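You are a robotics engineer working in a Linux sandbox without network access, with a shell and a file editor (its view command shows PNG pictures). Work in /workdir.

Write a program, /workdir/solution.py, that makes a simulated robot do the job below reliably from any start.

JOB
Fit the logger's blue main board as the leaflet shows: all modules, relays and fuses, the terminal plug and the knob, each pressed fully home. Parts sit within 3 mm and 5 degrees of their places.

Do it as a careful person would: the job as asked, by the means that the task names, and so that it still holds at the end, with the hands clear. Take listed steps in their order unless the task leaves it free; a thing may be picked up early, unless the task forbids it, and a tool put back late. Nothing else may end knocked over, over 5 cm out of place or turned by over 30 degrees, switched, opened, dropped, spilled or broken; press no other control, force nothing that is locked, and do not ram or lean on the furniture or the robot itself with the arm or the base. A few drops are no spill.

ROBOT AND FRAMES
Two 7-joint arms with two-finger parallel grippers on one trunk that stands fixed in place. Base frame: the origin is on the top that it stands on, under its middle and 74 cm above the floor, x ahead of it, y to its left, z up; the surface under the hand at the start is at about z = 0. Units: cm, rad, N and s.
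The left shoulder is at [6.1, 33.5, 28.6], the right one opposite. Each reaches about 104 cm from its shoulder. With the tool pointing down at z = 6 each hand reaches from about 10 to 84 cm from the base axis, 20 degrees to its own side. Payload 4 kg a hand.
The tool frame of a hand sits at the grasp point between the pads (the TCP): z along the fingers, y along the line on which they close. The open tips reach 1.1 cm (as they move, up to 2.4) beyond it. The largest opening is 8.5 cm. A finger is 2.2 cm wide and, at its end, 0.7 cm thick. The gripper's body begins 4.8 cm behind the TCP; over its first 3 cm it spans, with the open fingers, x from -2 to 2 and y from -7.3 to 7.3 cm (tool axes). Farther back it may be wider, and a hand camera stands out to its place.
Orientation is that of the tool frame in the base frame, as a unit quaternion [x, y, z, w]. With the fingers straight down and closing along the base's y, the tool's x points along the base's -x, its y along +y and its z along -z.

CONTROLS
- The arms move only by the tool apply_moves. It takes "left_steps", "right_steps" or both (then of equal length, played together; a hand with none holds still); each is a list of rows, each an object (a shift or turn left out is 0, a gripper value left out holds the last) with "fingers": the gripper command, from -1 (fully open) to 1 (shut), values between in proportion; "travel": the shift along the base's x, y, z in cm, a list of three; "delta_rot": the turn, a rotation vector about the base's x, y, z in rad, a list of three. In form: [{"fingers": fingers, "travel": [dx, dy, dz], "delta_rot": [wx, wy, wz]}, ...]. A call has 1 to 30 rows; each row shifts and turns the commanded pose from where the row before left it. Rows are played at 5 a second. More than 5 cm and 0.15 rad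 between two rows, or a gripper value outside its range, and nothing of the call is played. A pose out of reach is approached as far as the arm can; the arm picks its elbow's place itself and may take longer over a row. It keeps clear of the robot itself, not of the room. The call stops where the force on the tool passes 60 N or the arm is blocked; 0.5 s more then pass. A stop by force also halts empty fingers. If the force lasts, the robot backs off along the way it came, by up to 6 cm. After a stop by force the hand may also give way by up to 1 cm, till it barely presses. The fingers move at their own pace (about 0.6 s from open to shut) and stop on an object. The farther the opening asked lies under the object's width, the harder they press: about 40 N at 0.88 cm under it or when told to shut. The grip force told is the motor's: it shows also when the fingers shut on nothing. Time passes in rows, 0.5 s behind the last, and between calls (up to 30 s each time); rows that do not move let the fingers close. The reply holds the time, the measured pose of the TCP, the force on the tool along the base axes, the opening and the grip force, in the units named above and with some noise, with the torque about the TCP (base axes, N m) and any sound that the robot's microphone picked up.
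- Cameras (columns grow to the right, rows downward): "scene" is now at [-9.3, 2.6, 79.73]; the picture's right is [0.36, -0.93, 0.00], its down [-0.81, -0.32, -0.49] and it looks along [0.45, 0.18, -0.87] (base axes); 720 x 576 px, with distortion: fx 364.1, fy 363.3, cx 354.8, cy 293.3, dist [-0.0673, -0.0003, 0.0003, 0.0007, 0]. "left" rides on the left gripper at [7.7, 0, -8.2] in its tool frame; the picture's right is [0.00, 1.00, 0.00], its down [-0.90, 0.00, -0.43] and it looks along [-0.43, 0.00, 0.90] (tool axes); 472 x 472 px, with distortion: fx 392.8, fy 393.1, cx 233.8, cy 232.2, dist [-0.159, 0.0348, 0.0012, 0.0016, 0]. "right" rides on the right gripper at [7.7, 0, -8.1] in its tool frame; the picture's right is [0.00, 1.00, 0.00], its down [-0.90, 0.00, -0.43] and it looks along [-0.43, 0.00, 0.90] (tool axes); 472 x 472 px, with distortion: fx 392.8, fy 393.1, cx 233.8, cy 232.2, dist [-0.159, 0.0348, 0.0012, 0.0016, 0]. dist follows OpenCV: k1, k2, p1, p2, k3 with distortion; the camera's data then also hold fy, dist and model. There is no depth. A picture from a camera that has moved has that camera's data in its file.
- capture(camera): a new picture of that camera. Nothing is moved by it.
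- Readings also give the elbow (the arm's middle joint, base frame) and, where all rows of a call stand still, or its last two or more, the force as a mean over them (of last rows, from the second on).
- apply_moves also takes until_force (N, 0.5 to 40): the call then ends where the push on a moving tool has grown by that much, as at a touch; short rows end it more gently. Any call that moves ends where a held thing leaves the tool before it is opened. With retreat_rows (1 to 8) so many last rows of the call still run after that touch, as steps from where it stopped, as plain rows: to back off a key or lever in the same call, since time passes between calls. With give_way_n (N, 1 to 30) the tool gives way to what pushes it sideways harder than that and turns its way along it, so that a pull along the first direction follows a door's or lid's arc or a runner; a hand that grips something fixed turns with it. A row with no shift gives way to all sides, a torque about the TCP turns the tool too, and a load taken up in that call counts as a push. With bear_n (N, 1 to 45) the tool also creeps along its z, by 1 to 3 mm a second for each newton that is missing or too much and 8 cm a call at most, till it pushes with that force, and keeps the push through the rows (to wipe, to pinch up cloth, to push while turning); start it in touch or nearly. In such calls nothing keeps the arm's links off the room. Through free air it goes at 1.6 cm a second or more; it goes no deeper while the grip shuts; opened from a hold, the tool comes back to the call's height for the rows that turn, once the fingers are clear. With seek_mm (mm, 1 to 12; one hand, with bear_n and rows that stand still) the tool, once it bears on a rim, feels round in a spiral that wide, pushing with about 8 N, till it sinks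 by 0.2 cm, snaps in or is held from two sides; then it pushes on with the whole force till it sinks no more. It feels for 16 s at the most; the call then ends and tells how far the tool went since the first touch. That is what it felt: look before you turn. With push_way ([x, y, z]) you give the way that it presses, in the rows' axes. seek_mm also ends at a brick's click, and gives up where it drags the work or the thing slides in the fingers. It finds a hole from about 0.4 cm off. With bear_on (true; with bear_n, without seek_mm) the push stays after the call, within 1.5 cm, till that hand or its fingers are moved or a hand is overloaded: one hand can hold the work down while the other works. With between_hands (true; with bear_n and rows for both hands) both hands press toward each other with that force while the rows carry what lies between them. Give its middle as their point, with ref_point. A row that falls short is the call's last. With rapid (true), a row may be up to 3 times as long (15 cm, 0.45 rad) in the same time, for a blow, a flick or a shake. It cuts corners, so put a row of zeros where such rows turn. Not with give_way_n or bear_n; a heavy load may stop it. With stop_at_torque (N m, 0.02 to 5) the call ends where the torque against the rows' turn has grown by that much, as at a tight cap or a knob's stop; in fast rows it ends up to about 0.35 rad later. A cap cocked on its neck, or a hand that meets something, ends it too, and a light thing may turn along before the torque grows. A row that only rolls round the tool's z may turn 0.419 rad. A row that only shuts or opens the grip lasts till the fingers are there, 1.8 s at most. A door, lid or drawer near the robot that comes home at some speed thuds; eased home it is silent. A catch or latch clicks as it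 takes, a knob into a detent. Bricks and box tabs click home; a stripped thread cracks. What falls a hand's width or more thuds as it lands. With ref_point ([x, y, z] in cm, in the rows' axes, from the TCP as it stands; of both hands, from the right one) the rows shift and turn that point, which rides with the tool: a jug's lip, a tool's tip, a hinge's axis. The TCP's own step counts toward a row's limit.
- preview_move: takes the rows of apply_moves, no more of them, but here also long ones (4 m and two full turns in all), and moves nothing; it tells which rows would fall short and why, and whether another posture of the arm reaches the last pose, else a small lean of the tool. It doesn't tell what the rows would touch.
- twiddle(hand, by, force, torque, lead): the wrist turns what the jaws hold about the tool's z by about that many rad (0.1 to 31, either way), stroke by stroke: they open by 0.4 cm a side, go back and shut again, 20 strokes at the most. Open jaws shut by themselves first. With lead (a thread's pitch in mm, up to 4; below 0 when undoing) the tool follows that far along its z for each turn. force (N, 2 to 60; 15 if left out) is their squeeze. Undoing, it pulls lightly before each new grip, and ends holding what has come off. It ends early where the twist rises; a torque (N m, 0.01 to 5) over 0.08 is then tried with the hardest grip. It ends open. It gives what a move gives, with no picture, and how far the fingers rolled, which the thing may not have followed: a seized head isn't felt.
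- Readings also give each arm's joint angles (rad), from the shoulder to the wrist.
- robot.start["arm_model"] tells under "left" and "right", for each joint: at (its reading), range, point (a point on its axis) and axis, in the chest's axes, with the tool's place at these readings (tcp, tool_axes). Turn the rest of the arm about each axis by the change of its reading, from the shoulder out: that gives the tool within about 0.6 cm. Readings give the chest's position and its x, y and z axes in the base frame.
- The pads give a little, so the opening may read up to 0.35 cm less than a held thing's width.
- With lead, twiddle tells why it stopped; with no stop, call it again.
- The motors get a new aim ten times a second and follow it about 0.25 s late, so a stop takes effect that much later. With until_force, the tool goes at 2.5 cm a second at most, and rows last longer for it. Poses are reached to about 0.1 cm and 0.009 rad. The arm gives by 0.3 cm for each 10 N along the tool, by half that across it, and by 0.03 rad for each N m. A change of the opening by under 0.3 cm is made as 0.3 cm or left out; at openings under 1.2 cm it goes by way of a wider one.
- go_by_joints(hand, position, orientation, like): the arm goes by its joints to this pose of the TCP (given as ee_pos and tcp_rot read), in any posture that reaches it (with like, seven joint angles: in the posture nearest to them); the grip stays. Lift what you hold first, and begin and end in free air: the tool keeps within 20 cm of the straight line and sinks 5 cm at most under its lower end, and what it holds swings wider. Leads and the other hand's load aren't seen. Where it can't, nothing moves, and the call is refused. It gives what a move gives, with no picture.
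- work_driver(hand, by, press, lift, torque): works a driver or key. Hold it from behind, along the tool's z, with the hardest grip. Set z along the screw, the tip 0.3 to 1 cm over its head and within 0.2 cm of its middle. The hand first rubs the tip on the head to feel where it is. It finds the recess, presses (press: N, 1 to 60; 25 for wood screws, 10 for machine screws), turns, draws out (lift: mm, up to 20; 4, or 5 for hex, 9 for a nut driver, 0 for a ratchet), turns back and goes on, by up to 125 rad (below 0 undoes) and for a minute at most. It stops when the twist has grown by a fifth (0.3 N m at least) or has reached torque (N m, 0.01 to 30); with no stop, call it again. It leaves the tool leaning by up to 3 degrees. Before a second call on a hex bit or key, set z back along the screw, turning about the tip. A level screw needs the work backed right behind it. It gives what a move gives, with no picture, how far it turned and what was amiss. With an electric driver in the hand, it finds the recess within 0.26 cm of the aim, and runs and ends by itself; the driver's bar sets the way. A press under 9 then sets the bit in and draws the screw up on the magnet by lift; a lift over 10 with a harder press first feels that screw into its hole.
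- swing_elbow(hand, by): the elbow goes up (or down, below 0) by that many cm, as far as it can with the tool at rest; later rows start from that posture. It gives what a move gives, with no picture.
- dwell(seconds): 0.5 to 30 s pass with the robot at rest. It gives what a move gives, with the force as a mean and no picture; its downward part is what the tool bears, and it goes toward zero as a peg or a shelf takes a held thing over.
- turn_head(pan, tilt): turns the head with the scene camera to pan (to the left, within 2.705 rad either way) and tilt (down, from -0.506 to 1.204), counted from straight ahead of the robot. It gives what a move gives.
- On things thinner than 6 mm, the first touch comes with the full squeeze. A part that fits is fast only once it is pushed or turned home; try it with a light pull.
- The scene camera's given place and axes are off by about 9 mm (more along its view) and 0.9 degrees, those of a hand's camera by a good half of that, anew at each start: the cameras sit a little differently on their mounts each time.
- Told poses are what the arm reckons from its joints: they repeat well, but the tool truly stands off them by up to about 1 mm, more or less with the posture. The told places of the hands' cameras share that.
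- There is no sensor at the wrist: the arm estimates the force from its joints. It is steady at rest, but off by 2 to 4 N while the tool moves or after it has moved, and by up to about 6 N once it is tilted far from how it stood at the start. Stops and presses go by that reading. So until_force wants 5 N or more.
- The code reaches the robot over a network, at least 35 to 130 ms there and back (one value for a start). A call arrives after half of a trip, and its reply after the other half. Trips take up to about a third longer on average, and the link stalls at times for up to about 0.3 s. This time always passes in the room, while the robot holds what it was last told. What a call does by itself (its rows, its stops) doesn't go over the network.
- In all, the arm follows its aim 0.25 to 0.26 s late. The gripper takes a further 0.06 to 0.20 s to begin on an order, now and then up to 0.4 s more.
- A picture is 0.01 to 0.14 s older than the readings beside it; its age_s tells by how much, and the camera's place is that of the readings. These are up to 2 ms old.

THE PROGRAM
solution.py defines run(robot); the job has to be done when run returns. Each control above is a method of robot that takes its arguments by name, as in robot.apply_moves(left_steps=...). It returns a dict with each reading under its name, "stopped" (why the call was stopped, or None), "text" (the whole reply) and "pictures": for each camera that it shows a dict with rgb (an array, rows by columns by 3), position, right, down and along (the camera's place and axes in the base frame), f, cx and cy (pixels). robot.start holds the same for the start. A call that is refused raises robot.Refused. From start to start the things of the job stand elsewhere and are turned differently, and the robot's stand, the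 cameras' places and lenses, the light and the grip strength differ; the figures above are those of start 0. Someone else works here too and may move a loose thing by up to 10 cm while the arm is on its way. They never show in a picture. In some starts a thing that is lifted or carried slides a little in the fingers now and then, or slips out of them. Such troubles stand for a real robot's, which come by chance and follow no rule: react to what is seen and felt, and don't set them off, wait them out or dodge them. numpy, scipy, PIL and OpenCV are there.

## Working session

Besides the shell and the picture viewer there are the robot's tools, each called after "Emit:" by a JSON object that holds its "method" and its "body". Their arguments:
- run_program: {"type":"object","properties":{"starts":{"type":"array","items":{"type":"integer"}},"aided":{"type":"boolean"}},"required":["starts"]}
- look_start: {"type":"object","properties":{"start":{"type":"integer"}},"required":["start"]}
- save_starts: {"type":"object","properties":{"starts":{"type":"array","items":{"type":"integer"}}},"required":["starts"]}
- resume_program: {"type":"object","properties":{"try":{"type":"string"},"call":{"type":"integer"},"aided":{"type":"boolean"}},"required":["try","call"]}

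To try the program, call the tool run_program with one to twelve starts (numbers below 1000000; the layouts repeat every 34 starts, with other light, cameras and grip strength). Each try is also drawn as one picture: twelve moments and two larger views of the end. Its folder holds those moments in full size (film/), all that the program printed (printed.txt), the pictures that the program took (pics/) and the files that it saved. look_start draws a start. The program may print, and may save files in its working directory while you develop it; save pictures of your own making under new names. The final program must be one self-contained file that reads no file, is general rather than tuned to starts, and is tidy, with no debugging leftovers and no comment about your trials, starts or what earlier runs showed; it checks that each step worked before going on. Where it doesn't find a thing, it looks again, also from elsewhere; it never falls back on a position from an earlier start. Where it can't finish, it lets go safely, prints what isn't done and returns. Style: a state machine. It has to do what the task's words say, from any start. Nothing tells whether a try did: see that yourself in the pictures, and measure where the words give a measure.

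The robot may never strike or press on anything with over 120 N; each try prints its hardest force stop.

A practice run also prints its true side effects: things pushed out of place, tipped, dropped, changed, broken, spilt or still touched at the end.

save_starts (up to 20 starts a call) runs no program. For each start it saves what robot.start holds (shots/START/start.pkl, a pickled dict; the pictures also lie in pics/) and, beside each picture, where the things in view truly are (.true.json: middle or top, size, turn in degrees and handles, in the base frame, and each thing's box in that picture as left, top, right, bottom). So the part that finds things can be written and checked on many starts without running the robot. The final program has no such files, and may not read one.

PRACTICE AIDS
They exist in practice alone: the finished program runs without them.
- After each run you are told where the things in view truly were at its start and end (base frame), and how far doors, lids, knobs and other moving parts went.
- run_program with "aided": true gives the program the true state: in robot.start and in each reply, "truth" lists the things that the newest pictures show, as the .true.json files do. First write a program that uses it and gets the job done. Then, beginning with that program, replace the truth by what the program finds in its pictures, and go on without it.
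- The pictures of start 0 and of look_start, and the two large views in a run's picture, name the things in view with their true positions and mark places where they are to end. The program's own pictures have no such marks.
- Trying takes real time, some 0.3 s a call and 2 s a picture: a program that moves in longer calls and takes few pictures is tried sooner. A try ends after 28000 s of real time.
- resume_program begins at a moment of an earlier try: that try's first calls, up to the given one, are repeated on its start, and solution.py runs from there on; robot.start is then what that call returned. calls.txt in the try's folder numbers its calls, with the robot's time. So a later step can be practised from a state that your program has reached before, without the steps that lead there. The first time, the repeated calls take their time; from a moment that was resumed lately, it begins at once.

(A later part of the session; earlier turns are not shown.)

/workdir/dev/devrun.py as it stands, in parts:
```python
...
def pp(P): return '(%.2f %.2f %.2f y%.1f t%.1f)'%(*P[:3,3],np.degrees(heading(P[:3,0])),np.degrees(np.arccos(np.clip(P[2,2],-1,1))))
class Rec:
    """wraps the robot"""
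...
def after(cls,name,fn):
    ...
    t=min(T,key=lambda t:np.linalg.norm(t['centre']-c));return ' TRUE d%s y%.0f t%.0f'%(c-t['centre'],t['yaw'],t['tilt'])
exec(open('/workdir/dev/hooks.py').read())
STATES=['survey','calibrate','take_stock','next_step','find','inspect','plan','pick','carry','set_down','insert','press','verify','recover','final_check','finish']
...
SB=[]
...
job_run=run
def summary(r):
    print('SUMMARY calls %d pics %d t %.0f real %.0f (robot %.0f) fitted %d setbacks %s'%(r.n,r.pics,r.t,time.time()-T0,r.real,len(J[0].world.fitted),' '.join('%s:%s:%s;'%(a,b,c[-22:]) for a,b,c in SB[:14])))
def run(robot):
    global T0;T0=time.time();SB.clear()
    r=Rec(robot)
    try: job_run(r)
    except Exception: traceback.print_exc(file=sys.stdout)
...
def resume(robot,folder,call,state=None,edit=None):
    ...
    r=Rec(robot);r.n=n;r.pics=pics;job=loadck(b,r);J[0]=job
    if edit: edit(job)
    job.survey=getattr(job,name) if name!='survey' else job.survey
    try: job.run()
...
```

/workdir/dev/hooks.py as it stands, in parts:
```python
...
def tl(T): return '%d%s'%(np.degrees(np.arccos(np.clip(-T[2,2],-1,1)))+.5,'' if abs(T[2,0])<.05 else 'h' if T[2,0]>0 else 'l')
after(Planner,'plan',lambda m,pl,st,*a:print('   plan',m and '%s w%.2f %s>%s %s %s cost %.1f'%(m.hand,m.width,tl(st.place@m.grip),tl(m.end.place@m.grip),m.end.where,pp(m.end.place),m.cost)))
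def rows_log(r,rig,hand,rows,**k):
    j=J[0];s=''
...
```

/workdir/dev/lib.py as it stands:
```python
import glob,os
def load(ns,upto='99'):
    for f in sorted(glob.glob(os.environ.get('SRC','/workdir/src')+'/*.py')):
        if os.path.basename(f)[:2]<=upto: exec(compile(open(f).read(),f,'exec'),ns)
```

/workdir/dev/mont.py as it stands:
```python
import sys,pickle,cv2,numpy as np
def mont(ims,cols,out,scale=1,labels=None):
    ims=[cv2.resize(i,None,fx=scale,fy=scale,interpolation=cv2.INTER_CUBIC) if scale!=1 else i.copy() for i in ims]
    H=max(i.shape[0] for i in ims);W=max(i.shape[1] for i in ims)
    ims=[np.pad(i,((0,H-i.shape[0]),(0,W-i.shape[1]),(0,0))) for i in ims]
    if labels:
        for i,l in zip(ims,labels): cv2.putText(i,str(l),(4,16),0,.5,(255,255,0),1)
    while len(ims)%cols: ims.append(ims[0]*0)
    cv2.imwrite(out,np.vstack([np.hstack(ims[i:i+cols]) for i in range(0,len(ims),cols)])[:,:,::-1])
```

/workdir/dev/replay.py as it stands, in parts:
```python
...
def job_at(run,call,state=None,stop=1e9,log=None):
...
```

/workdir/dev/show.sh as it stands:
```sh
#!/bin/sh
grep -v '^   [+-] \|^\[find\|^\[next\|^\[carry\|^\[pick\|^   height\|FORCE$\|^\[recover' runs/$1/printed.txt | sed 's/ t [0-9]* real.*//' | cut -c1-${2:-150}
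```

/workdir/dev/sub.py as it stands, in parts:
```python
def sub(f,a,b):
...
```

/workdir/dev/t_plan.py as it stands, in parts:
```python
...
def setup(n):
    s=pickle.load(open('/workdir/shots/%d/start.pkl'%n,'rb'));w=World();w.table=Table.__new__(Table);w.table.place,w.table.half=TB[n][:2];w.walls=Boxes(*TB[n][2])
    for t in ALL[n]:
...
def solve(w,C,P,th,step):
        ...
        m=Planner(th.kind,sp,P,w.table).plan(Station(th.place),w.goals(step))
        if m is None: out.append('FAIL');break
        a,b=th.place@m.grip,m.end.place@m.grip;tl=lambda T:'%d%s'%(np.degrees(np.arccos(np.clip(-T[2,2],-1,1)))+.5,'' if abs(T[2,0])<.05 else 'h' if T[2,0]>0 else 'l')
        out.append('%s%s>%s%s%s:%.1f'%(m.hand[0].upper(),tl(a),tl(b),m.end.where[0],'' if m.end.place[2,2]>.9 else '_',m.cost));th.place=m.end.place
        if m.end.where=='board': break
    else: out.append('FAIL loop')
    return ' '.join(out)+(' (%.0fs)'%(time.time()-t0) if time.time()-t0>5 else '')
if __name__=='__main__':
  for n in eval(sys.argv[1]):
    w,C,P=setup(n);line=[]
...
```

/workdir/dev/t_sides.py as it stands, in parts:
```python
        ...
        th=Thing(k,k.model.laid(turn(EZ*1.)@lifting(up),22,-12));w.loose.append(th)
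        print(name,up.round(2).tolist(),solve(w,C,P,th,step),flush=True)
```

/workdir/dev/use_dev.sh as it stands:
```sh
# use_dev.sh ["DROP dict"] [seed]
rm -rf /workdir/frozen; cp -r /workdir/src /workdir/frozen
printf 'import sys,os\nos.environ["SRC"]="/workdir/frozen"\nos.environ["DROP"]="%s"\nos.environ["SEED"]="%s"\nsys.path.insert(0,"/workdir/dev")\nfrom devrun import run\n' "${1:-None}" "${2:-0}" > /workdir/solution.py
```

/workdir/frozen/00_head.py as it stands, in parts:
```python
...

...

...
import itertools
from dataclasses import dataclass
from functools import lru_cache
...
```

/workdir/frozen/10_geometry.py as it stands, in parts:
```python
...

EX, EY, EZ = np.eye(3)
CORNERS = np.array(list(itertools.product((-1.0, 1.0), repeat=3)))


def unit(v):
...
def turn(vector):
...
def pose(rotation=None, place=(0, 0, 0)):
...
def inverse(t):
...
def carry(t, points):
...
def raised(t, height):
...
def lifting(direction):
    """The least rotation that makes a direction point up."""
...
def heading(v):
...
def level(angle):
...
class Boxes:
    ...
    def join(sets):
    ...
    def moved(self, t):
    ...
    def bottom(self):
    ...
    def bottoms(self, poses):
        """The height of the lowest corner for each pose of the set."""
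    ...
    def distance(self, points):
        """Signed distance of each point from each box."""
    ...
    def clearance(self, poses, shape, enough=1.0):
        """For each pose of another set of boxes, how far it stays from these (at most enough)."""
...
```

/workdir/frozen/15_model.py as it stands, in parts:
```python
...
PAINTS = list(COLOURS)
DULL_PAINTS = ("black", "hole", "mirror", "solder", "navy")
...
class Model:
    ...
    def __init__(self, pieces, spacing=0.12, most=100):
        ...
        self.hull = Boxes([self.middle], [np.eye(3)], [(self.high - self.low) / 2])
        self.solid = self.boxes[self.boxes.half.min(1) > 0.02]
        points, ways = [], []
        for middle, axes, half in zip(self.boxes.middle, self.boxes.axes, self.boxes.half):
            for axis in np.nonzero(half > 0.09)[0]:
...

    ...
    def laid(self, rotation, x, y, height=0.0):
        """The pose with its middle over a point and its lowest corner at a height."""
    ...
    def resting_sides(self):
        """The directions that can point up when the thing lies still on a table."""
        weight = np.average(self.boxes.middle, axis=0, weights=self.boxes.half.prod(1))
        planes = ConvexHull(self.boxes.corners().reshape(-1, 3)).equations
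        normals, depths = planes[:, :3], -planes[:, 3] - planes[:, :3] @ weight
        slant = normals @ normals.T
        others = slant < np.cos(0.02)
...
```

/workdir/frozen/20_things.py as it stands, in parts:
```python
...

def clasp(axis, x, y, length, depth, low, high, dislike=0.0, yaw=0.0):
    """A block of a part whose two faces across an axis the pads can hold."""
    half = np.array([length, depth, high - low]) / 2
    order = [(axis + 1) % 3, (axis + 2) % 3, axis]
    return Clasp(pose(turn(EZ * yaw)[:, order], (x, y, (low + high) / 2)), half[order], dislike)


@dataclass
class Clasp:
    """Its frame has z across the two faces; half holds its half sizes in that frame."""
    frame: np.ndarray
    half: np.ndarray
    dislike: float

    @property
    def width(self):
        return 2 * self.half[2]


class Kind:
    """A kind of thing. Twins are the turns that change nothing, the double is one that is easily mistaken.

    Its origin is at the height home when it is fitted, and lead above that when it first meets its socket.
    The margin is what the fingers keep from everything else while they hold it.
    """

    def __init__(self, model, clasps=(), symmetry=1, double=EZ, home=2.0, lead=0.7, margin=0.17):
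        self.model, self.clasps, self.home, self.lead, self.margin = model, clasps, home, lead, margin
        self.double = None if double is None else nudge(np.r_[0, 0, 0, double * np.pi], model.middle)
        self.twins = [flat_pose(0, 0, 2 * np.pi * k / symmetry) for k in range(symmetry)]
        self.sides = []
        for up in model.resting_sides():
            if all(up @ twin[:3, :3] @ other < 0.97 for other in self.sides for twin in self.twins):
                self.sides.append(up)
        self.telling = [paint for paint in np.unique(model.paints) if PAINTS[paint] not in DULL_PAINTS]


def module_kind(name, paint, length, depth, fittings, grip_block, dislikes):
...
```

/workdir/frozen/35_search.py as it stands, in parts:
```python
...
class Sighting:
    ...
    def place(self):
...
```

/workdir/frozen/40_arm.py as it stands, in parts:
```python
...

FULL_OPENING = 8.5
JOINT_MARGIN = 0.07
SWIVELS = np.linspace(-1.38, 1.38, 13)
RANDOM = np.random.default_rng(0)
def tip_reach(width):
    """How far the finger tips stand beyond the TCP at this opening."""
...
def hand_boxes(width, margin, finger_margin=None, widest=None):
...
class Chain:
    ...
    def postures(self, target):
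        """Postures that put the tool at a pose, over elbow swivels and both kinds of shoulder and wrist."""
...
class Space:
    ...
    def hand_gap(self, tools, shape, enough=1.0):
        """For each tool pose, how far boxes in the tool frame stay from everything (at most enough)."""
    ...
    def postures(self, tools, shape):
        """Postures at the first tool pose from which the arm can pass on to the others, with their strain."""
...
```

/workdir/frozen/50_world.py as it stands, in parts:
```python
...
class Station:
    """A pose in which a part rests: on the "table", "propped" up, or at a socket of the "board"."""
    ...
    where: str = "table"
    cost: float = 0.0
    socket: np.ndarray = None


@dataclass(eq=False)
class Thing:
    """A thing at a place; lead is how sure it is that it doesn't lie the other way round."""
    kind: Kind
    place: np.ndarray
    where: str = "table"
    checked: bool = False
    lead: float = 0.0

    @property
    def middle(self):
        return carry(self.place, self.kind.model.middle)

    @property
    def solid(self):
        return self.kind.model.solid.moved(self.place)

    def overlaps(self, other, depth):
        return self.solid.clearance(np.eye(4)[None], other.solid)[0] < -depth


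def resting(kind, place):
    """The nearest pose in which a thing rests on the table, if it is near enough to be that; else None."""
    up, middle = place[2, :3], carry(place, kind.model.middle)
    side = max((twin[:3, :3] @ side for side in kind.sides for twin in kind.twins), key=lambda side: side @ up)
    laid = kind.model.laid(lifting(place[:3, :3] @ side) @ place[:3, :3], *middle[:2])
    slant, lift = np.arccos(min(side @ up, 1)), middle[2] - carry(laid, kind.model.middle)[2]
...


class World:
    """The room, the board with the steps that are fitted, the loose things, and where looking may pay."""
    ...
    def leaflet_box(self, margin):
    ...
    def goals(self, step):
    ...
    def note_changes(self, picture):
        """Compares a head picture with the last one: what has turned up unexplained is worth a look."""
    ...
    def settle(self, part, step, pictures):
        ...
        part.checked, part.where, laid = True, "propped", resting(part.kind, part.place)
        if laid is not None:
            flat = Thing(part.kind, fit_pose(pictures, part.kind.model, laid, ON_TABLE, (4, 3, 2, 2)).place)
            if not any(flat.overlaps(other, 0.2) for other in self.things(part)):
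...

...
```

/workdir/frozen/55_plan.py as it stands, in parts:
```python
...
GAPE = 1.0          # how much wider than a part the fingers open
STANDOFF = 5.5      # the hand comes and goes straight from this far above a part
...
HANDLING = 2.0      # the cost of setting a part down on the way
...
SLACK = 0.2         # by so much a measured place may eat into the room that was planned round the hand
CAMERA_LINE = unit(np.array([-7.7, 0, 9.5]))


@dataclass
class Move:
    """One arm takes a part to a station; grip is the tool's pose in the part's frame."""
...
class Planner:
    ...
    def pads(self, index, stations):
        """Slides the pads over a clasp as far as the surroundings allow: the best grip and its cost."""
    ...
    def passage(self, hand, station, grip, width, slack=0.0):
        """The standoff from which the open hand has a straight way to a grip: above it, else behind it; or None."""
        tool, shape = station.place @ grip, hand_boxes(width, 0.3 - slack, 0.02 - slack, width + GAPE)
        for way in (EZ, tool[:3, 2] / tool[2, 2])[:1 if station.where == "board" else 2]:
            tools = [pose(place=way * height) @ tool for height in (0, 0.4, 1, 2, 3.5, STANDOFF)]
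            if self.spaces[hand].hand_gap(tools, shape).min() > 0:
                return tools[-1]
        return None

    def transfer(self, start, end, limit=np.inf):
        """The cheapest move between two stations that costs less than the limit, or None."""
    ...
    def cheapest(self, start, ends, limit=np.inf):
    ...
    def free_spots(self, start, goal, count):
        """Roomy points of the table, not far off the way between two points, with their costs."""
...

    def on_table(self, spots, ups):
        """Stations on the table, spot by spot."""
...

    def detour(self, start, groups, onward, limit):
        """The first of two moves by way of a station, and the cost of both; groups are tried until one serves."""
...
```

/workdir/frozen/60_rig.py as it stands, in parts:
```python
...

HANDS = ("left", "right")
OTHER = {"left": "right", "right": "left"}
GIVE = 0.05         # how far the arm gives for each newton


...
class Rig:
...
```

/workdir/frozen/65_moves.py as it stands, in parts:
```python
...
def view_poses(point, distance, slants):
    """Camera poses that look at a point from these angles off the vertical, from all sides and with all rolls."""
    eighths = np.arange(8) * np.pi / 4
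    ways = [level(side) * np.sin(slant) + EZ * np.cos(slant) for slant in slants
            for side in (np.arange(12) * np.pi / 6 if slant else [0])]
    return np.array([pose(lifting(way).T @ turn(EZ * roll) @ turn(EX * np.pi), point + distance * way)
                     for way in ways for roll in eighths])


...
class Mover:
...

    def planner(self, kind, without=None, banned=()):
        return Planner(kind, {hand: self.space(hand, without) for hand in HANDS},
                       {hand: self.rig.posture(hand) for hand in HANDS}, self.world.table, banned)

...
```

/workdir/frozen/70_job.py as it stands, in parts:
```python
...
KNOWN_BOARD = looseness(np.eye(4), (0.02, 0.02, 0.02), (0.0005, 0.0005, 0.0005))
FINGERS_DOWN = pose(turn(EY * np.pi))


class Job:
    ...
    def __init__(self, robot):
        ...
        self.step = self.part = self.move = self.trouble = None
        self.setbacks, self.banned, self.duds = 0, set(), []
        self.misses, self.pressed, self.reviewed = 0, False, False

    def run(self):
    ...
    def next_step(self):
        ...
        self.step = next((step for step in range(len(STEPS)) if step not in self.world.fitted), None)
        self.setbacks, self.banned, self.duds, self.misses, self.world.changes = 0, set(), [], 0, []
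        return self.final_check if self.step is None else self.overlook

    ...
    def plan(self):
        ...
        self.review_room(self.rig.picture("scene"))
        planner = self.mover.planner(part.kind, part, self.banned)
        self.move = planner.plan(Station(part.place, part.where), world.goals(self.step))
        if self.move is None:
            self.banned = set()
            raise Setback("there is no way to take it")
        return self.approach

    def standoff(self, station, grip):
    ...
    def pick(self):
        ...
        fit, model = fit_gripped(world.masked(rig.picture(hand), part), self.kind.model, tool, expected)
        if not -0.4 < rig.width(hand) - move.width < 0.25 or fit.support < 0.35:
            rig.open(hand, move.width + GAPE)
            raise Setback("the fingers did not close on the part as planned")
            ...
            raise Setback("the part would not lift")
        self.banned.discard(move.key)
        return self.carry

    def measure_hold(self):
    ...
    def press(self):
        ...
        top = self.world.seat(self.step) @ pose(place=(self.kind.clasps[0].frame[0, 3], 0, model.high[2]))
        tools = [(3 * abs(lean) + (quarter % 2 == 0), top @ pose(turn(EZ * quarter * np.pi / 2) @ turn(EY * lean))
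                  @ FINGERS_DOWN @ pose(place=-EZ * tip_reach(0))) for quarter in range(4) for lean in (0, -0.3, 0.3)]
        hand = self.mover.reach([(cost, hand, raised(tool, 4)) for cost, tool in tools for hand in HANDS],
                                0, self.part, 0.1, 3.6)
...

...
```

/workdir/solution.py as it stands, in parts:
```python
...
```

```bash
cd /workdir && export OMP_NUM_THREADS=1 OPENBLAS_NUM_THREADS=1 && python3 - <<'X'
import sys;sys.path.insert(0,'dev')
from sub import sub
P,M,T,Jb='src/55_plan.py','src/15_model.py','src/20_things.py','src/70_job.py'
# dev log goes to a file
sub('dev/devrun.py',"    r=Rec(robot)\n    try: job_run(r)","    r=Rec(robot);SO[0]=sys.stdout;sys.stdout=open('log.txt','w')\n    try: job_run(r)")
sub('dev/devrun.py',"    if edit: edit(job)\n","    SO[0]=sys.stdout;sys.stdout=open('log.txt','w')\n    if edit: edit(job)\n")
sub('dev/devrun.py',"def summary(r):\n","SO=[None]\ndef summary(r):\n    sys.stdout.close();sys.stdout=SO[0];print(*[l[:150] for l in open('log.txt').read().split('\\n')[-3:] if l[:1] not in ' ['],end='')\n")
sub('dev/devrun.py',"' '.join('%s:%s:%s;'%(a,b,c[-22:]) for a,b,c in SB[:14])","' '.join('%s:%s:%s x%d;'%(a,b,c[-16:],SB.count((a,b,c))) for a,b,c in list(dict.fromkeys(SB))[:12])")

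sub(M,'''        self.solid = self.boxes[self.boxes.half.min(1) > 0.02]
''','''        self.solid = self.boxes[self.boxes.half.min(1) > 0.02]
        self.weight = np.average(self.boxes.middle, axis=0, weights=self.boxes.half.prod(1))
''')
sub(M,'''        weight = np.average(self.boxes.middle, axis=0, weights=self.boxes.half.prod(1))
        planes = ConvexHull(self.boxes.corners().reshape(-1, 3)).equations
        normals, depths = planes[:, :3], -planes[:, 3] - planes[:, :3] @ weight
''','''        planes = ConvexHull(self.boxes.corners().reshape(-1, 3)).equations
        normals, depths = planes[:, :3], -planes[:, 3] - planes[:, :3] @ self.weight
''')
open(M,'a').write('''
    def landing(self, ups):
        """For directions that point up when the thing is let go on a table, those that do once it has toppled."""
        corners = self.solid.corners().reshape(-1, 3) - self.weight
        for step in np.linspace(0.09, 0.01, 40):
            foot = corners[(ups @ corners.T).argmin(1)]
            ups = unit(ups + step * unit(foot - ups * (foot * ups).sum(1, keepdims=True)))
        return ups
''')
sub(T,'''def clasp(axis, x, y, length, depth, low, high, dislike=0.0, yaw=0.0):
    """A block of a part whose two faces across an axis the pads can hold."""
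    half = np.array([length, depth, high - low]) / 2
    order = [(axis + 1) % 3, (axis + 2) % 3, axis]
    return Clasp(pose(turn(EZ * yaw)[:, order], (x, y, (low + high) / 2)), half[order], dislike)


@dataclass
class Clasp:
    """Its frame has z across the two faces; half holds its half sizes in that frame."""
    frame: np.ndarray
    half: np.ndarray
    dislike: float

    @property
    def width(self):
        return 2 * self.half[2]
''','''@dataclass
class Clasp:
    """A block of a part that the pads can hold by its faces across z; a rough one only encloses the part."""
    frame: np.ndarray
    half: np.ndarray
    dislike: float
    rough: bool = False

    @property
    def width(self):
        return 2 * self.half[2]


def clasp(axis, x, y, length, depth, low, high, dislike=0.0, yaw=0.0):
    half = np.array([length, depth, high - low]) / 2
    order = [(axis + 1) % 3, (axis + 2) % 3, axis]
    return Clasp(pose(turn(EZ * yaw)[:, order], (x, y, (low + high) / 2)), half[order], dislike)


def rough_clasps(model, place):
    """Upright blocks round a part as it lies, in all directions; those in line with its own axes are liked best."""
    first = heading(place[:3, np.abs(place[2, :3]).argmin()])
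    for yaw in first + np.arange(12) * np.pi / 12:
        axes = place[:3, :3].T @ turn(EZ * yaw)[:, [1, 2, 0]]
        corners = model.solid.corners().reshape(-1, 3) @ axes
        low, high = corners.min(0), corners.max(0)
        if high[2] - low[2] < 7.2:
            slant = np.arccos(min(np.abs(axes[:, 2]).max(), 1))
            yield Clasp(pose(axes, axes @ (low + high) / 2), (high - low) / 2, 2 + 8 * slant, True)
''')
sub(P,'''    cost: float
    key: tuple


@lru_cache(None)
def approaches(kind):
    """Each way to come at a kind: the clasps, and the tool poses with the tips at their middles."""
    clasps, tools = [], []
    for clasp_, angle, side in itertools.product(kind.clasps, np.radians(np.arange(0, 360, 5)), (1, -1)):
        along = level(angle)
        rotation = np.array([np.cross(side * EZ, along), side * EZ, along]).T
        clasps.append(clasp_)
        tools.append(clasp_.frame @ pose(rotation, -along * tip_reach(clasp_.width)))
    return clasps, np.array(tools)


class Planner:
    """Chooses arm, grip and stations for one part; spaces hold everything but that part."""

    def __init__(self, kind, spaces, postures, table, banned=()):
        self.kind, self.spaces, self.now, self.table, self.banned = kind, spaces, postures, table, banned
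        self.boxes = next(iter(spaces.values())).boxes
        self.clasps, self.tools = approaches(kind)
''','''    cost: float
    key: tuple = None
    rough: bool = False


def approaches(clasps, count):
    """So many ways to come at each clasp: for each way its clasp, and the tool pose with the tips at its middle."""
    held, tools = [], []
    for clasp_, angle, side in itertools.product(clasps, np.arange(count) * 2 * np.pi / count, (1, -1)):
        along = level(angle)
        rotation = np.array([np.cross(side * EZ, along), side * EZ, along]).T
        held.append(clasp_)
        tools.append(clasp_.frame @ pose(rotation, -along * tip_reach(clasp_.width)))
    return held, np.array(tools)


class Planner:
    """Chooses arm, grip and stations for one part; spaces hold everything but that part."""

    def __init__(self, kind, spaces, postures, table, banned=(), rough=()):
        self.kind, self.spaces, self.now, self.table, self.banned = kind, spaces, postures, table, banned
        self.boxes = next(iter(spaces.values())).boxes
        self.clasps, self.tools = approaches([*kind.clasps, *rough], 36 if rough else 72)
''')
sub(P,'''        """The standoff from which the open hand has a straight way to a grip: above it, else behind it; or None."""
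        tool, shape = station.place @ grip, hand_boxes(width, 0.3 - slack, 0.02 - slack, width + GAPE)
        for way in (EZ, tool[:3, 2] / tool[2, 2])[:1 if station.where == "board" else 2]:
            tools = [pose(place=way * height) @ tool for height in (0, 0.4, 1, 2, 3.5, STANDOFF)]
            if self.spaces[hand].hand_gap(tools, shape).min() > 0:
                return tools[-1]
        return None
''','''        """The standoff from which the open hand has a straight way to a grip: above it, else aslant; or None."""
        tool, shape = station.place @ grip, hand_boxes(width, 0.3 - slack, 0.02 - slack, width + GAPE)
        own, jaws = self.kind.model.solid.moved(station.place), hand_boxes(width + GAPE, -0.05 - slack)
        sideways = unit(np.cross(tool[:3, 1], EZ))
        slants = [np.cross(sideways, tool[:3, 1]) + sideways * slope for slope in (0, 0.4, -0.4, 0.9, -0.9, 1.6, -1.6)]
        for way in [EZ] if station.where == "board" else [EZ, *slants]:
            tools = np.array([pose(place=way / way[2] * height) @ tool for height in (0, 0.3, 0.7, 1.2, 2, 3.5, STANDOFF)])
            if own.clearance(tools[1:], jaws).min() > 0 and self.spaces[hand].hand_gap(tools, shape).min() > 0:
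                return tools[-1]
        return None
''')
s=open(P).read();a=s.index('    def on_table(self');open(P,'w').write(s[:a]+'''    def detour(self, start, goals, limit):
        """The first of two moves that turn the part upright on the table on its way; the best spot that serves."""
        best = None
        for spot, cost in self.free_spots(start.place[:3, 3], goals[0].place[:3, 3], 6 if limit == np.inf else 2):
            stations = [Station(self.kind.model.laid(turn(EZ * yaw), *spot[:2]), "table", cost) for yaw in EIGHTHS]
            firsts = [self.transfer(start, station, limit - HANDLING - 2) for station in stations]
            for first in sorted(filter(None, firsts), key=lambda move: move.cost)[:4]:
                second = self.cheapest(first.end, goals, limit - HANDLING - first.cost)
                if second:
                    best, limit = first, first.cost + HANDLING + second.cost
            if best:
                break
        return best

    def plan(self, start, goals):
        """The next move toward one of the goals: straight there, or by way of the table; else None."""
        best = self.cheapest(start, goals)
        if best and best.cost < 2 * HANDLING + 3:
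            return best
        return self.detour(start, goals, best.cost if best else np.inf) or best

    def releases(self, grip, width):
        """Ways to let a held part go on the table, the best first: cost, the part's rotation, its height to fall."""
        model, shape = self.kind.model, hand_boxes(width, 0.4, 0.03, width + GAPE)
        rotations = np.array([*(lifting(twin[:3, :3] @ up) for up in self.kind.sides for twin in self.kind.twins),
                              *(tool @ grip[:3, :3].T for tool in RELEASES)])
        places = np.array([pose(rotation) for rotation in rotations])
        tools, ups = places @ grip, rotations[:, 2]
        falls = np.maximum(model.solid.bottoms(places) - shape.bottoms(tools), 0)
        landings = model.landing(unit(ups[:, None] + 0.1 * CORNERS[[0, 3, 5, 6]]).reshape(-1, 3)).reshape(-1, 4, 3)
        costs = (4 * np.arccos(landings[..., 2].clip(-1, 1)) + 2 * np.linalg.norm(landings - ups[:, None], axis=2)).mean(1)
        costs += 0.8 * np.arccos(ups[:, 2].clip(-1, 1)) + falls + 0.5 * falls ** 2 + 1 + tools[:, 2, 2] + np.abs(tools[:, 2, 1])
        costs[tools[:, 2, 2] > -0.2] = np.inf
        return [(costs[k], rotations[k], falls[k]) for k in np.argsort(costs)[:12]]

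    def set_aside(self, hand, place, grip, width, firsts=None):
        """A move that takes a gripped part to the open table and leaves it as near to upright as it can; or None."""
        firsts = np.array([self.now[hand]]) if firsts is None else firsts
        spots = list(self.free_spots(place[:3, 3], place[:3, 3], 5))
        for (_, rotation, fall), (spot, _) in itertools.product(self.releases(grip, width), spots):
            moves = []
            for yaw in EIGHTHS:
                station = Station(self.kind.model.laid(turn(EZ * yaw) @ rotation, *spot[:2], fall))
                tool = station.place @ grip
                lasts, strain = self.spaces[hand].postures([raised(tool, STANDOFF), tool], hand_boxes(3.0, 0.3))
                if len(lasts) and self.passage(hand, station, grip, width, SLACK / 2) is not None:
                    pairs = 0.3 * np.abs(firsts[:, None] - lasts).sum(2) + strain
                    a, b = np.unravel_index(pairs.argmin(), pairs.shape)
                    moves.append(Move(hand, grip, width, (firsts[a], lasts[b]), station, pairs.min()))
            if moves:
                return min(moves, key=lambda move: move.cost)
        return None

    def tumble(self, start):
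        """A move that takes the part by any grip and sets it aside; chance keeps it from being the same each time."""
        costs, options = self.awkward(start), []
        for index in np.nonzero(np.isfinite(costs))[0]:
            grip, cost = self.pads(index, (start,))
            if grip is not None:
                release = self.releases(grip, self.clasps[index].width)[0][0]
                options.append((0.5 * costs[index] + cost + release + RANDOM.random(), index, grip))
        for (_, index, grip), hand in itertools.product(sorted(options), RANDOM.permutation(HANDS).tolist()):
            clasp_, (firsts, strain) = self.clasps[index], self.reach(start, index, hand)
            if len(firsts) and self.passage(hand, start, grip, clasp_.width) is not None:
                move = self.set_aside(hand, start.place, grip, clasp_.width, firsts[strain < strain.min() + 0.7])
                if move:
                    return replace(move, rough=clasp_.rough)
        return None
''')
sub(P,"CAMERA_LINE = unit(np.array([-7.7, 0, 9.5]))\n",'''CAMERA_LINE = unit(np.array([-7.7, 0, 9.5]))
FINGERS_DOWN = turn(EY * np.pi)
RELEASES = [turn(EX * roll) @ turn(EY * lean) @ FINGERS_DOWN
            for roll in (0, -0.3, 0.3, -0.6, 0.6) for lean in np.linspace(-1.35, 1.35, 19)]
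''')
sub('src/00_head.py','import dataclass','import dataclass, replace')
sub('src/10_geometry.py','EX, EY, EZ = np.eye(3)\n','EX, EY, EZ = np.eye(3)\nEIGHTHS = np.arange(8) * np.pi / 4\n')
sub('src/65_moves.py','    eighths = np.arange(8) * np.pi / 4\n','')
sub('src/65_moves.py','for roll in eighths]','for roll in EIGHTHS]')
sub('src/60_rig.py','''HANDS = ("left", "right")
OTHER = {"left": "right", "right": "left"}
''','')
sub('src/40_arm.py','FULL_OPENING = 8.5\n','''HANDS = ("left", "right")
OTHER = {"left": "right", "right": "left"}
FULL_OPENING = 8.5
''')
sub('src/65_moves.py','''without=None, banned=()):
        return Planner(kind, {hand: self.space(hand, without) for hand in HANDS},
                       {hand: self.rig.posture(hand) for hand in HANDS}, self.world.table, banned)''','''without=None, **options):
        return Planner(kind, {hand: self.space(hand, without) for hand in HANDS},
                       {hand: self.rig.posture(hand) for hand in HANDS}, self.world.table, **options)''')
sub(Jb,'FINGERS_DOWN = pose(turn(EY * np.pi))\n','')
sub(Jb,'''top @ pose(turn(EZ * quarter * np.pi / 2) @ turn(EY * lean))
                  @ FINGERS_DOWN @ pose(place=-EZ * tip_reach(0))) for quarter in range(4) for lean in (0, -0.3, 0.3)]''','''top @ pose(turn(EZ * quarter * np.pi / 2) @ turn(EY * lean)
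                                                                @ FINGERS_DOWN) @ pose(place=-EZ * tip_reach(0)))
                 for quarter in range(4) for lean in (0, -0.3, 0.3)]''')
sub(Jb,'''        planner = self.mover.planner(part.kind, part, self.banned)
        self.move = planner.plan(Station(part.place, part.where), world.goals(self.step))
        if self.move is None:
            self.banned = set()
            raise Setback("there is no way to take it")
        return self.approach
''','''        self.move, self.moves, start = None, self.moves + 1, Station(part.place, part.where)
        if self.moves > 2 * PATIENCE:
            raise Setback("it does not come to lie so that it can be fitted")
        if self.fumbles % 3 < 2:
            self.move = self.mover.planner(part.kind, part, banned=self.banned).plan(start, world.goals(self.step))
        if self.move is None:
            rough = list(rough_clasps(part.kind.model, part.place))
            self.move = self.mover.planner(part.kind, part, rough=rough).tumble(start)
        self.fumbles += 1
        if self.move is None:
            self.banned = set()
            raise Setback("there is no way to take it")
        return self.approach
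''')
sub(Jb,'''        if not -0.4 < rig.width(hand) - move.width < 0.25 or fit.support < 0.35:
''','''        as_planned = -0.4 < rig.width(hand) - move.width < 0.25 and fit.support > 0.35
        if not (as_planned or move.rough and rig.width(hand) > 0.15):
''')
sub(Jb,'''        self.banned.discard(move.key)
''','''        self.banned.discard(move.key)
        self.fumbles = 0
''')
sub(Jb,'''        self.setbacks, self.banned, self.duds = 0, set(), []
        self.misses, self.pressed, self.reviewed = 0, False, False
''','''        self.setbacks = self.moves = self.fumbles = self.misses = 0
        self.banned, self.duds, self.pressed, self.reviewed = set(), [], False, False
''')
sub(Jb,'''        self.setbacks, self.banned, self.duds, self.misses, self.world.changes = 0, set(), [], 0, []
''','''        self.setbacks = self.moves = self.fumbles = self.misses = 0
        self.banned, self.duds, self.world.changes = set(), [], []
''')
sub('src/50_world.py','''        if laid is not None:
            flat''','''        part.place = raised(part.place, max(-part.solid.bottom(), 0))
        if laid is not None:
            flat''')
sub('dev/hooks.py',"def rows_log(","after(Planner,'tumble',lambda m,pl,st:print('   tumble',m and '%s w%.2f rough %d %s>%s %s fall %.1f lands %.0f'%(m.hand,m.width,m.rough,tl(st.place@m.grip),tl(m.end.place@m.grip),pp(m.end.place),pl.kind.model.solid.moved(m.end.place).bottom(),np.degrees(np.arccos(pl.kind.model.landing(m.end.place[None,2,:3])[0,2])))))\ndef rows_log(")
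sub('dev/t_plan.py',"""        if m is None: out.append('FAIL');break
""","""        if m is None:
            m=Planner(th.kind,sp,P,w.table,rough=list(rough_clasps(th.kind.model,th.place))).tumble(Station(th.place))
            if m is None: out.append('FAIL');break
            M=th.kind.model;up=m.end.place[2,:3];l=M.landing(up[None])[0];dg=lambda v:np.degrees(np.arccos(min(v[2],1)))
            out.append('T%s%.1f[%d>%d f%.1f]'%('r'*m.rough,m.width,dg(up),dg(l),M.solid.moved(m.end.place).bottom()))
            R=m.end.place[:3,:3];th.place=M.laid(lifting(R@l)@R,*carry(m.end.place,M.middle)[:2]);r=resting(th.kind,th.place);th.place=th.place if r is None else r
            continue
""")
sub('dev/t_sides.py',"print(name,up.round(2).tolist(),solve(w,C,P,th,step),flush=True)","print(name[:4],up.round(1).tolist(),solve(w,C,P,th,step),end=' | ',flush=True)")
X
sed -i 's/printed.txt/log.txt/' dev/show.sh dev/check.py; for d in runs/017* runs/018* runs/020*; do cp $d/printed.txt $d/log.txt; done
(timeout 550 python3 dev/t_sides.py 1 > /tmp/sides.txt 2>&1 &) ; timeout 550 python3 dev/t_plan.py "range(0,34,3)" > /tmp/plan.txt 2>&1; grep -o "[a-z ]* [^|]*\(FAIL\|T[r0-9]\)[^|]*" /tmp/plan.txt; wc -l /tmp/plan.txt; tail -c 300 /tmp/plan.txt
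```

```text
 red  T1.9[88>88 f0.0] T1.8[88>88 f0.0] Tr1.9[88>88 f0.0] Tr1.9[6>70 f0.2] Tr1.9[7>74 f0.0] FAIL loop (17s) 
 red  Tr1.9[5>58 f0.1] Tr1.9[7>73 f0.2] Tr1.9[6>70 f0.1] L40l>30hb:5.8 (18s) 
 blue T1.8[5>63 f0.1] Tr1.9[4>55 f1.1] Tr1.9[4>57 f0.0] Tr1.9[7>75 f0.1] Tr1.9[88>88 f0.0] FAIL loop (18s) 
 rela T2.8[89>90 f0.0] Tr3.5[0>0 f0.0] R15l>15lb:2.3 (7s) 
 red  T1.8[88>88 f0.0] L58h>30lb:7.6 
 plug Tr3.1[15>0 f0.4] L0>0b:1.8 
 rela Tr3.5[9>0 f0.0] L0>0b:1.3 
 red  T1.8[88>88 f0.0] Tr2.1[16>75 f0.0] Tr1.9[5>64 f0.2] Tr1.9[5>62 f0.1] L33l>30hb:5.5 (15s) 
 plug Tr3.1[14>0 f0.0] L0>0b:1.4 
 rela T2.8[11>0 f-0.0] L0>0b:2.0 
 red  Tr1.9[88>88 f0.0] R58h>30lb:7.1 
 plug Tr2.8[15>0 f0.0] L0>0b:1.8 
 red  Tr1.9[88>88 f0.0] L43l>45hb:6.7 
 red  Tr1.9[5>58 f0.1] R29h>30lb:5.3 (6s) 
 blue T1.8[7>71 f0.3] R42h>30lb:5.9 (7s) 
 plug Tr3.1[26>0 f0.8] R10l>10lb:3.2 
 rela T2.8[11>0 f-0.0] L0>0b:1.8 
 red  T1.8[88>88 f0.0] T1.8[7>71 f0.3] R42h>30lb:6.6 (6s) 
 blue T1.8[88>88 f0.0] Tr2.1[15>60 f-0.0] L31l>30hb:5.0 (6s) 
 red  Tr2.1[88>88 f0.0] L58h>30lb:7.5 
 rela T2.8[89>90 f0.0] R60h>30lb:6.6 
 red  Tr1.9[6>68 f0.4] L38h>30lb:5.8 
 rela T2.8[11>0 f-0.0] R15l>15lb:2.7 
 blue T1.8[7>71 f0.3] L42h>30lb:6.1 
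12 /tmp/plan.txt
2.9
33 [array([-0.2,  0.1,  0.8]), array([-0.6,  0.1,  0.8])] disp L0>0b:1.7 | cont R25l>25lb:4.9 | driv L15l>15lb:3.1 | shun R5l>5lb:2.7 | rela R65h>25lb:7.4 | rela T2.8[11>0 f-0.0] R15l>15lb:2.7 | red  L58h>30lb:7.2 | blue T1.8[7>71 f0.3] L42h>30lb:6.1 | plug R60h>30lb:6.7 | knob L5l>5lb:3.0 (8s)
```

```bash
sleep 240; cat /tmp/sides.txt | tr -d ' ' | tr '|' '\n' | cut -c1-110 | paste - - | cut -c1-200
```

```text
disp[0.0,0.0,-1.0]Tr5.5[69>0f0.0]L0>0b:1.6	disp[0.0,0.0,1.0]L0>0b:3.2
cont[-0.0,-0.0,-1.0]Tr5.7[69>0f0.0]L0>0b:1.8	cont[0.0,0.0,1.0]L0>0b:3.3
cont[0.0,-0.8,-0.6]Tr6.5[41>0f0.3]L0>0b:1.7	driv[0.0,0.0,1.0]L0>0b:2.0
driv[0.0,0.0,-1.0]Tr4.4[72>88f0.8]Tr3.6[18>0f0.0]L0>0b:1.7(10s)	driv[0.0,-0.9,-0.4]Tr3.6[24>0f-0.0]L0>0b:1.9
driv[-0.6,-0.0,-0.8]Tr3.6[43>28f-0.0]L24l>5hb:2.7	driv[-0.0,0.9,-0.4]Tr3.6[6>0f-0.0]L0>0b:1.9
driv[-1.0,-0.0,-0.2]L40l>60hb:8.3	driv[1.0,0.0,-0.2]Tr3.6[20>0f0.0]L0>0b:1.5
shun[0.0,0.0,-1.0]Tr3.9[68>40f0.0]L31l>10hb:4.6	shun[0.0,-0.8,-0.6]Tr3.5[28>0f0.0]L0>0b:1.9
shun[-0.0,0.8,-0.6]Tr3.0[38>0f0.7]L0>0b:1.8	shun[0.0,0.0,1.0]L0>0b:2.4
shun[0.6,0.1,0.8]L43l>10lb:8.6(8s)	shun[-0.9,-0.0,-0.5]Tr3.1[18>0f0.2]L0>0b:1.9
shun[0.8,-0.0,0.5]L3l>55ht:7.5L0>0b:1.6	shun[1.0,0.0,-0.2]Tr2.8[21>0f0.0]L0>0b:2.0
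rela[0.0,-1.0,0.0]T2.8[1>0f0.2]R5l>5lb:1.9(7s)	rela[-0.0,1.0,-0.0]R25l>65hb:7.1
rela[-1.0,0.0,-0.0]L30l>60hb:6.3	rela[1.0,0.0,0.0]L25l>65ht:6.8L5l>5lb:1.7
rela[-0.0,0.0,-1.0]T2.2[89>90f0.2]T2.2[8>0f0.0]L5l>5lb:2.0(8s)	rela[0.0,0.0,1.0]L5l>5lb:1.8
red[0.0,1.0,0.0]Tr1.9[6>70f0.2]Tr1.9[6>66f0.0]Tr1.9[4>56f0.1]L27h>30lb:5.1(14s)	red[-0.0,-0.0,-1.0]T0.4[89>87f0.5]T0.4[88>88f0.0]T0.4[88>88f0.0]T0.4[88>88f0.0]T0.4[88>88f0.0]FAILloop(20s)
red[-1.0,-0.0,0.0]R23l>65hb:7.1	plug[-0.0,-1.0,0.0]T2.4[9>0f-0.0]L0>0b:1.6
plug[-0.0,1.0,-0.0]R35l>55ht:4.9L0>0b:1.3	plug[-0.0,0.0,-1.0]T1.5[99>89f0.1]T1.5[9>0f0.0]L0>0b:1.8(5s)
plug[1.0,0.0,0.0]L25l>65ht:6.8L0>0b:1.4	plug[-1.0,0.0,0.0]R30l>60hb:6.9
plug[0.0,0.0,1.0]L0>0b:1.5	knob[-0.0,-0.0,1.0]L0>0b:1.8
knob[-0.0,0.0,-1.0]T2.0[95>89f0.2]R45l>45hb:5.7(7s)	knob[-0.9,-0.5,-0.0]L25l>65hb:6.3
```

```bash
cd /workdir && export OMP_NUM_THREADS=1 OPENBLAS_NUM_THREADS=1 && python3 - <<'X'
import sys;sys.path.insert(0,'dev')
from sub import sub
P,M,T,Jb='src/55_plan.py','src/15_model.py','src/20_things.py','src/70_job.py'
s=open(M).read();open(M,'w').write(s[:s.index('\n    def landing(')])
sub(T,'''        self.telling = [paint for paint in np.unique(model.paints) if PAINTS[paint] not in DULL_PAINTS]
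''','''        self.all_sides = np.array([twin[:3, :3] @ side for side in self.sides for twin in self.twins])
        self.telling = [paint for paint in np.unique(model.paints) if PAINTS[paint] not in DULL_PAINTS]

    def nearest_side(self, ups):
        return self.all_sides[(ups @ self.all_sides.T).argmax(-1)]

    def landing(self, ups):
        """For directions that point up when the thing is let go on a table, those that do once it has toppled."""
        corners = self.model.solid.corners().reshape(-1, 3) - self.model.weight
        for step in np.linspace(0.12, 0.02, 40):
            foot = corners[(ups @ corners.T).argmin(1)]
            ups = unit(ups + step * unit(foot - ups * (foot * ups).sum(1, keepdims=True)))
        return self.nearest_side(ups)
''')
sub('src/50_world.py','''    side = max((twin[:3, :3] @ side for side in kind.sides for twin in kind.twins), key=lambda side: side @ up)
''','''    side = kind.nearest_side(up)
''')
sub(P,'''[*(lifting(twin[:3, :3] @ up) for up in self.kind.sides for twin in self.kind.twins),
                              *(tool @ grip[:3, :3].T for tool in RELEASES)])''','''[*map(lifting, self.kind.all_sides), *(tool @ grip[:3, :3].T for tool in RELEASES)])''')
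sub(P,"landings = model.landing(","landings = self.kind.landing(")
sub(P,"costs += 0.8 * np.arccos(ups[:, 2].clip(-1, 1)) + falls","costs += falls")
sub(P,'''    def detour(self, start, goals, limit):
        """The first of two moves that turn the part upright on the table on its way; the best spot that serves."""
        best = None
        for spot, cost in self.free_spots(start.place[:3, 3], goals[0].place[:3, 3], 6 if limit == np.inf else 2):
            stations = [Station(self.kind.model.laid(turn(EZ * yaw), *spot[:2]), "table", cost) for yaw in EIGHTHS]
''','''    def detour(self, start, goals, limit):
        """The first of two moves by way of the table, where the part is set upright, or else as it lies now."""
        best, sides = None, [up for up in self.kind.sides if up[2] > 0.99]
        sides += [up for up in [self.kind.nearest_side(start.place[2, :3])] if abs(up[2]) < 0.4]
        spots = list(self.free_spots(start.place[:3, 3], goals[0].place[:3, 3], 6 if limit == np.inf else 2))
        for up, (spot, cost) in itertools.product(sides, spots):
            stations = [Station(self.kind.model.laid(turn(EZ * yaw) @ lifting(up), *spot[:2]), "table", cost + 1 - up[2])
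                        for yaw in EIGHTHS]
''')
sub('dev/hooks.py','pl.kind.model.landing','pl.kind.landing')
sub('dev/t_plan.py','M.landing','th.kind.landing')
X
(timeout 550 python3 dev/t_plan.py "range(1,34,2)" > /tmp/plan1.txt 2>&1 &) ; timeout 550 python3 dev/t_plan.py "range(0,34,2)" > /tmp/plan.txt 2>&1; sleep 20; cat /tmp/plan.txt /tmp/plan1.txt > /tmp/p.txt; grep -o "[a-z ]* [^|]*\(FAIL\|T[r0-9]\)[^|]*" /tmp/p.txt | paste - - | cut -c1-200; wc -l /tmp/p.txt; grep -o "t[_]*:" /tmp/p.txt | sort | uniq -c
```

```text
 rela T2.8[89>90 f0.0] L45h>45lt:4.6 R5l>5lb:1.8 (10s) 	 shun FAIL (8s) 
 rela T2.8[11>0 f-0.0] R5h>5hb:1.8 (15s) 	 rela Tr3.9[89>90 f0.0] R0>0t_:2.1 L60h>30lb:5.9 (9s) 
 plug Tr2.8[89>90 f0.0] R60h>30lb:6.6 (12s) 	 rela T2.8[11>0 f-0.0] R15l>15lb:2.8 (13s) 
 [array([-0.6,  0.1,  0.8]), array([0.4, 0.3, 0.8])] disp FAIL 	
34 /tmp/p.txt
     39 t:
     62 t_:
```

```bash
cd /workdir && export OMP_NUM_THREADS=1 OPENBLAS_NUM_THREADS=1 && grep FAIL /tmp/p.txt | cut -c1-250; cat > dev/t_a.py <<'X'
import sys;sys.path.insert(0,'/workdir/dev')
from t_plan import *
for n in range(34):
    w,C,P=setup(n)
    for t in w.loose:
        d=w.leaflet_box(0).distance(t.middle).min()
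        if d<6: print(n,[k for k in KINDS if KINDS[k] is t.kind][0],'%.1f'%d,carry(inverse(w.leaflet),t.middle),end=' | ')
X
python3 dev/t_a.py
```

```text
10 [array([0. , 0.1, 0.8]), array([-0.6,  0.1,  0.8])] disp L0>0b:1.8 | cont L5l>5lb:2.5 | driv L15l>15lb:3.2 | shun FAIL (8s) | rela R25l>25lt_:3.3 L65h>25lb:7.6 | rela R15h>15ht_:3.1 R55h>35lb:5.8 | red  L2>2t_:3.5 L58h>30lb:7.7 (16s) | blue L53h>3
31 [array([-0.6,  0.1,  0.8]), array([0.4, 0.3, 0.8])] disp FAIL | cont R5l>5lb:4.5 | driv L5l>5lb:2.4 | shun R0>0b:2.2 | rela R0>0t_:2.7 L50h>40lb:5.4 | rela R10l>10lt_:5.1 L50h>40lb:5.7 | red  L2>2t_:4.0 L43l>45hb:6.8 (9s) | blue L48h>40lb:6.7 | pl
7 relay 3.4 [24.4 -9.9  1.1] | 10 shunt 3.5 [ 21.4 -13.1   1. ] | 11 plug 4.1 [ 23.4 -13.    0.7] | 26 relay 5.8 [26.7 -9.6  1.1] | 31 controller 5.7 [-17.7 -15.3   0.9] | 33 knob 5.5 [ 14.7 -15.1   0.8] | 
```

```bash
cd /workdir && export OMP_NUM_THREADS=1 OPENBLAS_NUM_THREADS=1 && sed -i 's/w.walls=Boxes(\*TB\[n\]\[2\])/w.walls=Boxes(*TB[n][2]);w.leaflet_margin=1.5/' dev/t_plan.py && timeout 550 python3 dev/t_plan.py "[7,10,11,26,31,33]" | grep -o "[a-z ]* [^|]*\(FAIL\|T[r0-9]\)[^|]*"; cat > dev/t_a.py <<'X'
import sys;sys.path.insert(0,'/workdir/dev')
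from replay import *
for run,call in(('20_12',564),('20_1',458)):
    job,name=job_at(run,call,'plan');job.moves=job.fumbles=0;p=job.part;p.place=raised(p.place,max(-p.solid.bottom(),0))
    for t in job.world.loose:
        if t.kind is KINDS['stand']: print(pp(t.place))
    t=time.time()
    try: job.plan()
    except Setback: pass
    print(time.time()-t)
X
python3 dev/t_a.py
```

```text
 [array([-0.6,  0.1,  0.8]), array([0.4, 0.3, 0.8])] disp Tr5.5[0>0 f0.0] L0>0b:2.4 
(16.02 39.69 -0.04 y72.0 t0.1)
[plan] step 6 #564 pic 564 t 0 real 0 (robot 0)
   leaflet (55.00 1.50 0.00 y-83.3 t0.0)
   plan left w1.80 34l>22l table (28.67 33.67 0.19 y135.0 t88.4) cost 5.3
3.881995677947998
(27.63 26.49 -0.00 y-90.3 t0.0)
[plan] step 3 #458 pic 458 t 0 real 4 (robot 0)
   leaflet (50.50 -17.00 0.00 y-88.9 t0.0)
   plan None
   tumble right w3.35 rough 1 40h>43l (29.34 -41.65 1.61 y-12.0 t72.0) fall 0.0 lands 0
2.473517417907715
```

```bash
cd /workdir && sh dev/use_dev.sh
```

```text
(no output)
```

Emit:
{"method": "run_program", "body": {"starts": [1,12], "aided": true}}

```text
start 1: the program ran to its end; ended at 1794 s after 946 calls; force stops 0; side effects: none; picture: runs/021_start1/film.png
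truly, at the start (base frame, cm): blue main board middle [25.8, 3.4, 2.1], turned 93.0 degrees; display module middle [23.1, 33.9, 0.9], turned 8.0 degrees; controller module middle [11.8, 20.0, 0.9], turned -168.0 degrees; red driver module middle [33.1, -30.9, 1.4], turned -114.0 degrees; purple shunt module middle [27.2, -39.2, 1.0], turned 161.0 degrees; orange relay middle [23.5, -13.1, 1.1], turned 67.0 degrees; orange relay middle [22.0, -31.3, 1.1], turned 56.0 degrees; red blade fuse middle [48.8, 31.3, 0.2], turned 105.0 degrees; blue blade fuse middle [17.1, 27.5, 0.2], turned -79.0 degrees; green terminal plug middle [16.5, -24.6, 0.8], turned -82.0 degrees; silver knob middle [22.4, -19.4, 0.9], turned -155.0 degrees; logger leaflet middle [50.4, -16.9, 13.3], turned -89.0 degrees; fuse stand middle [27.5, 26.5, 0.6], turned -90.0 degrees
truly, at the end (base frame, cm): blue main board middle [25.8, 3.4, 2.1], turned 93.0 degrees; display module middle [22.3, -3.0, 3.0], turned 93.0 degrees; controller module middle [27.5, -3.1, 3.0], turned 94.0 degrees; red driver module middle [21.9, 4.5, 3.4], turned 93.0 degrees; purple shunt module middle [27.1, 4.3, 3.0], turned 93.0 degrees; orange relay middle [21.2, 10.3, 4.0], turned 93.0 degrees; orange relay middle [25.5, 10.6, 4.0], turned 93.0 degrees; red blade fuse middle [31.6, -4.9, 3.3], turned 92.0 degrees; blue blade fuse middle [31.4, -0.9, 3.1], turned 93.0 degrees; green terminal plug middle [31.0, 4.5, 3.2], turned 93.0 degrees; silver knob middle [29.7, 11.2, 3.9], turned -131.0 degrees
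All parts are fitted.SUMMARY calls 946 pics 943 t 1794 real 909 (robot 694) fitted 10 setbacks 4:carry:t of the fingers x1; 4:carry:oute for the arm x1; 5:verify:part is not home x1; 5:approach: it was measured x2; 6:carry:t of the fingers x1; 6:insert: into its socket x1; 6:set_down:s under the part x1; 8:approach: it was measured x2; 8:inspect:ger where it was x1;

start 12: the program ran to its end; ended at 1446 s after 790 calls; force stops 0; side effects: none; picture: runs/021_start12/film.png
truly, at the start (base frame, cm): blue main board middle [25.2, 5.7, 2.1], turned 59.0 degrees; display module middle [39.8, 32.1, 0.9], turned 174.0 degrees; controller module middle [24.6, 29.5, 0.9], turned 119.0 degrees; red driver module middle [26.4, -14.5, 1.4], turned 109.0 degrees; purple shunt module middle [34.3, -21.0, 1.0], turned 125.0 degrees; orange relay middle [33.7, -12.6, 1.1], turned 141.0 degrees; orange relay middle [26.0, -24.9, 1.1], turned -57.0 degrees; red blade fuse middle [20.2, 38.4, 0.4], turned -126.0 degrees; blue blade fuse middle [34.6, 25.8, 0.2], turned -49.0 degrees; green terminal plug middle [18.3, -18.9, 0.8], turned -6.0 degrees; silver knob middle [12.8, -14.8, 0.9], turned -168.0 degrees; logger leaflet middle [54.9, 1.7, 13.3], turned -84.0 degrees; fuse stand middle [15.9, 39.8, 0.6], turned -108.0 degrees
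truly, at the end (base frame, cm): blue main board middle [25.2, 5.7, 2.1], turned 59.0 degrees; display module middle [18.8, 2.3, 3.0], turned 59.0 degrees; controller module middle [23.1, -0.7, 3.0], turned 60.0 degrees; red driver module middle [22.7, 8.9, 3.4], turned 59.0 degrees; purple shunt module middle [26.8, 5.7, 3.1], turned 60.0 degrees; orange relay middle [25.3, 14.1, 4.0], turned 59.0 degrees; orange relay middle [29.1, 11.7, 4.1], turned 59.0 degrees; red blade fuse middle [25.5, -4.5, 3.2], turned -122.0 degrees; blue blade fuse middle [27.5, -1.0, 3.1], turned -121.0 degrees; green terminal plug middle [30.2, 3.7, 3.2], turned 59.0 degrees; silver knob middle [32.9, 10.0, 3.9], turned -6.0 degrees
All parts are fitted.SUMMARY calls 790 pics 788 t 1446 real 739 (robot 569) fitted 10 setbacks 0:line_up: as it should be x1; 7:carry: no way there; n x1; 7:insert:ed by its socket x1; 9:line_up: as it should be x1;
```

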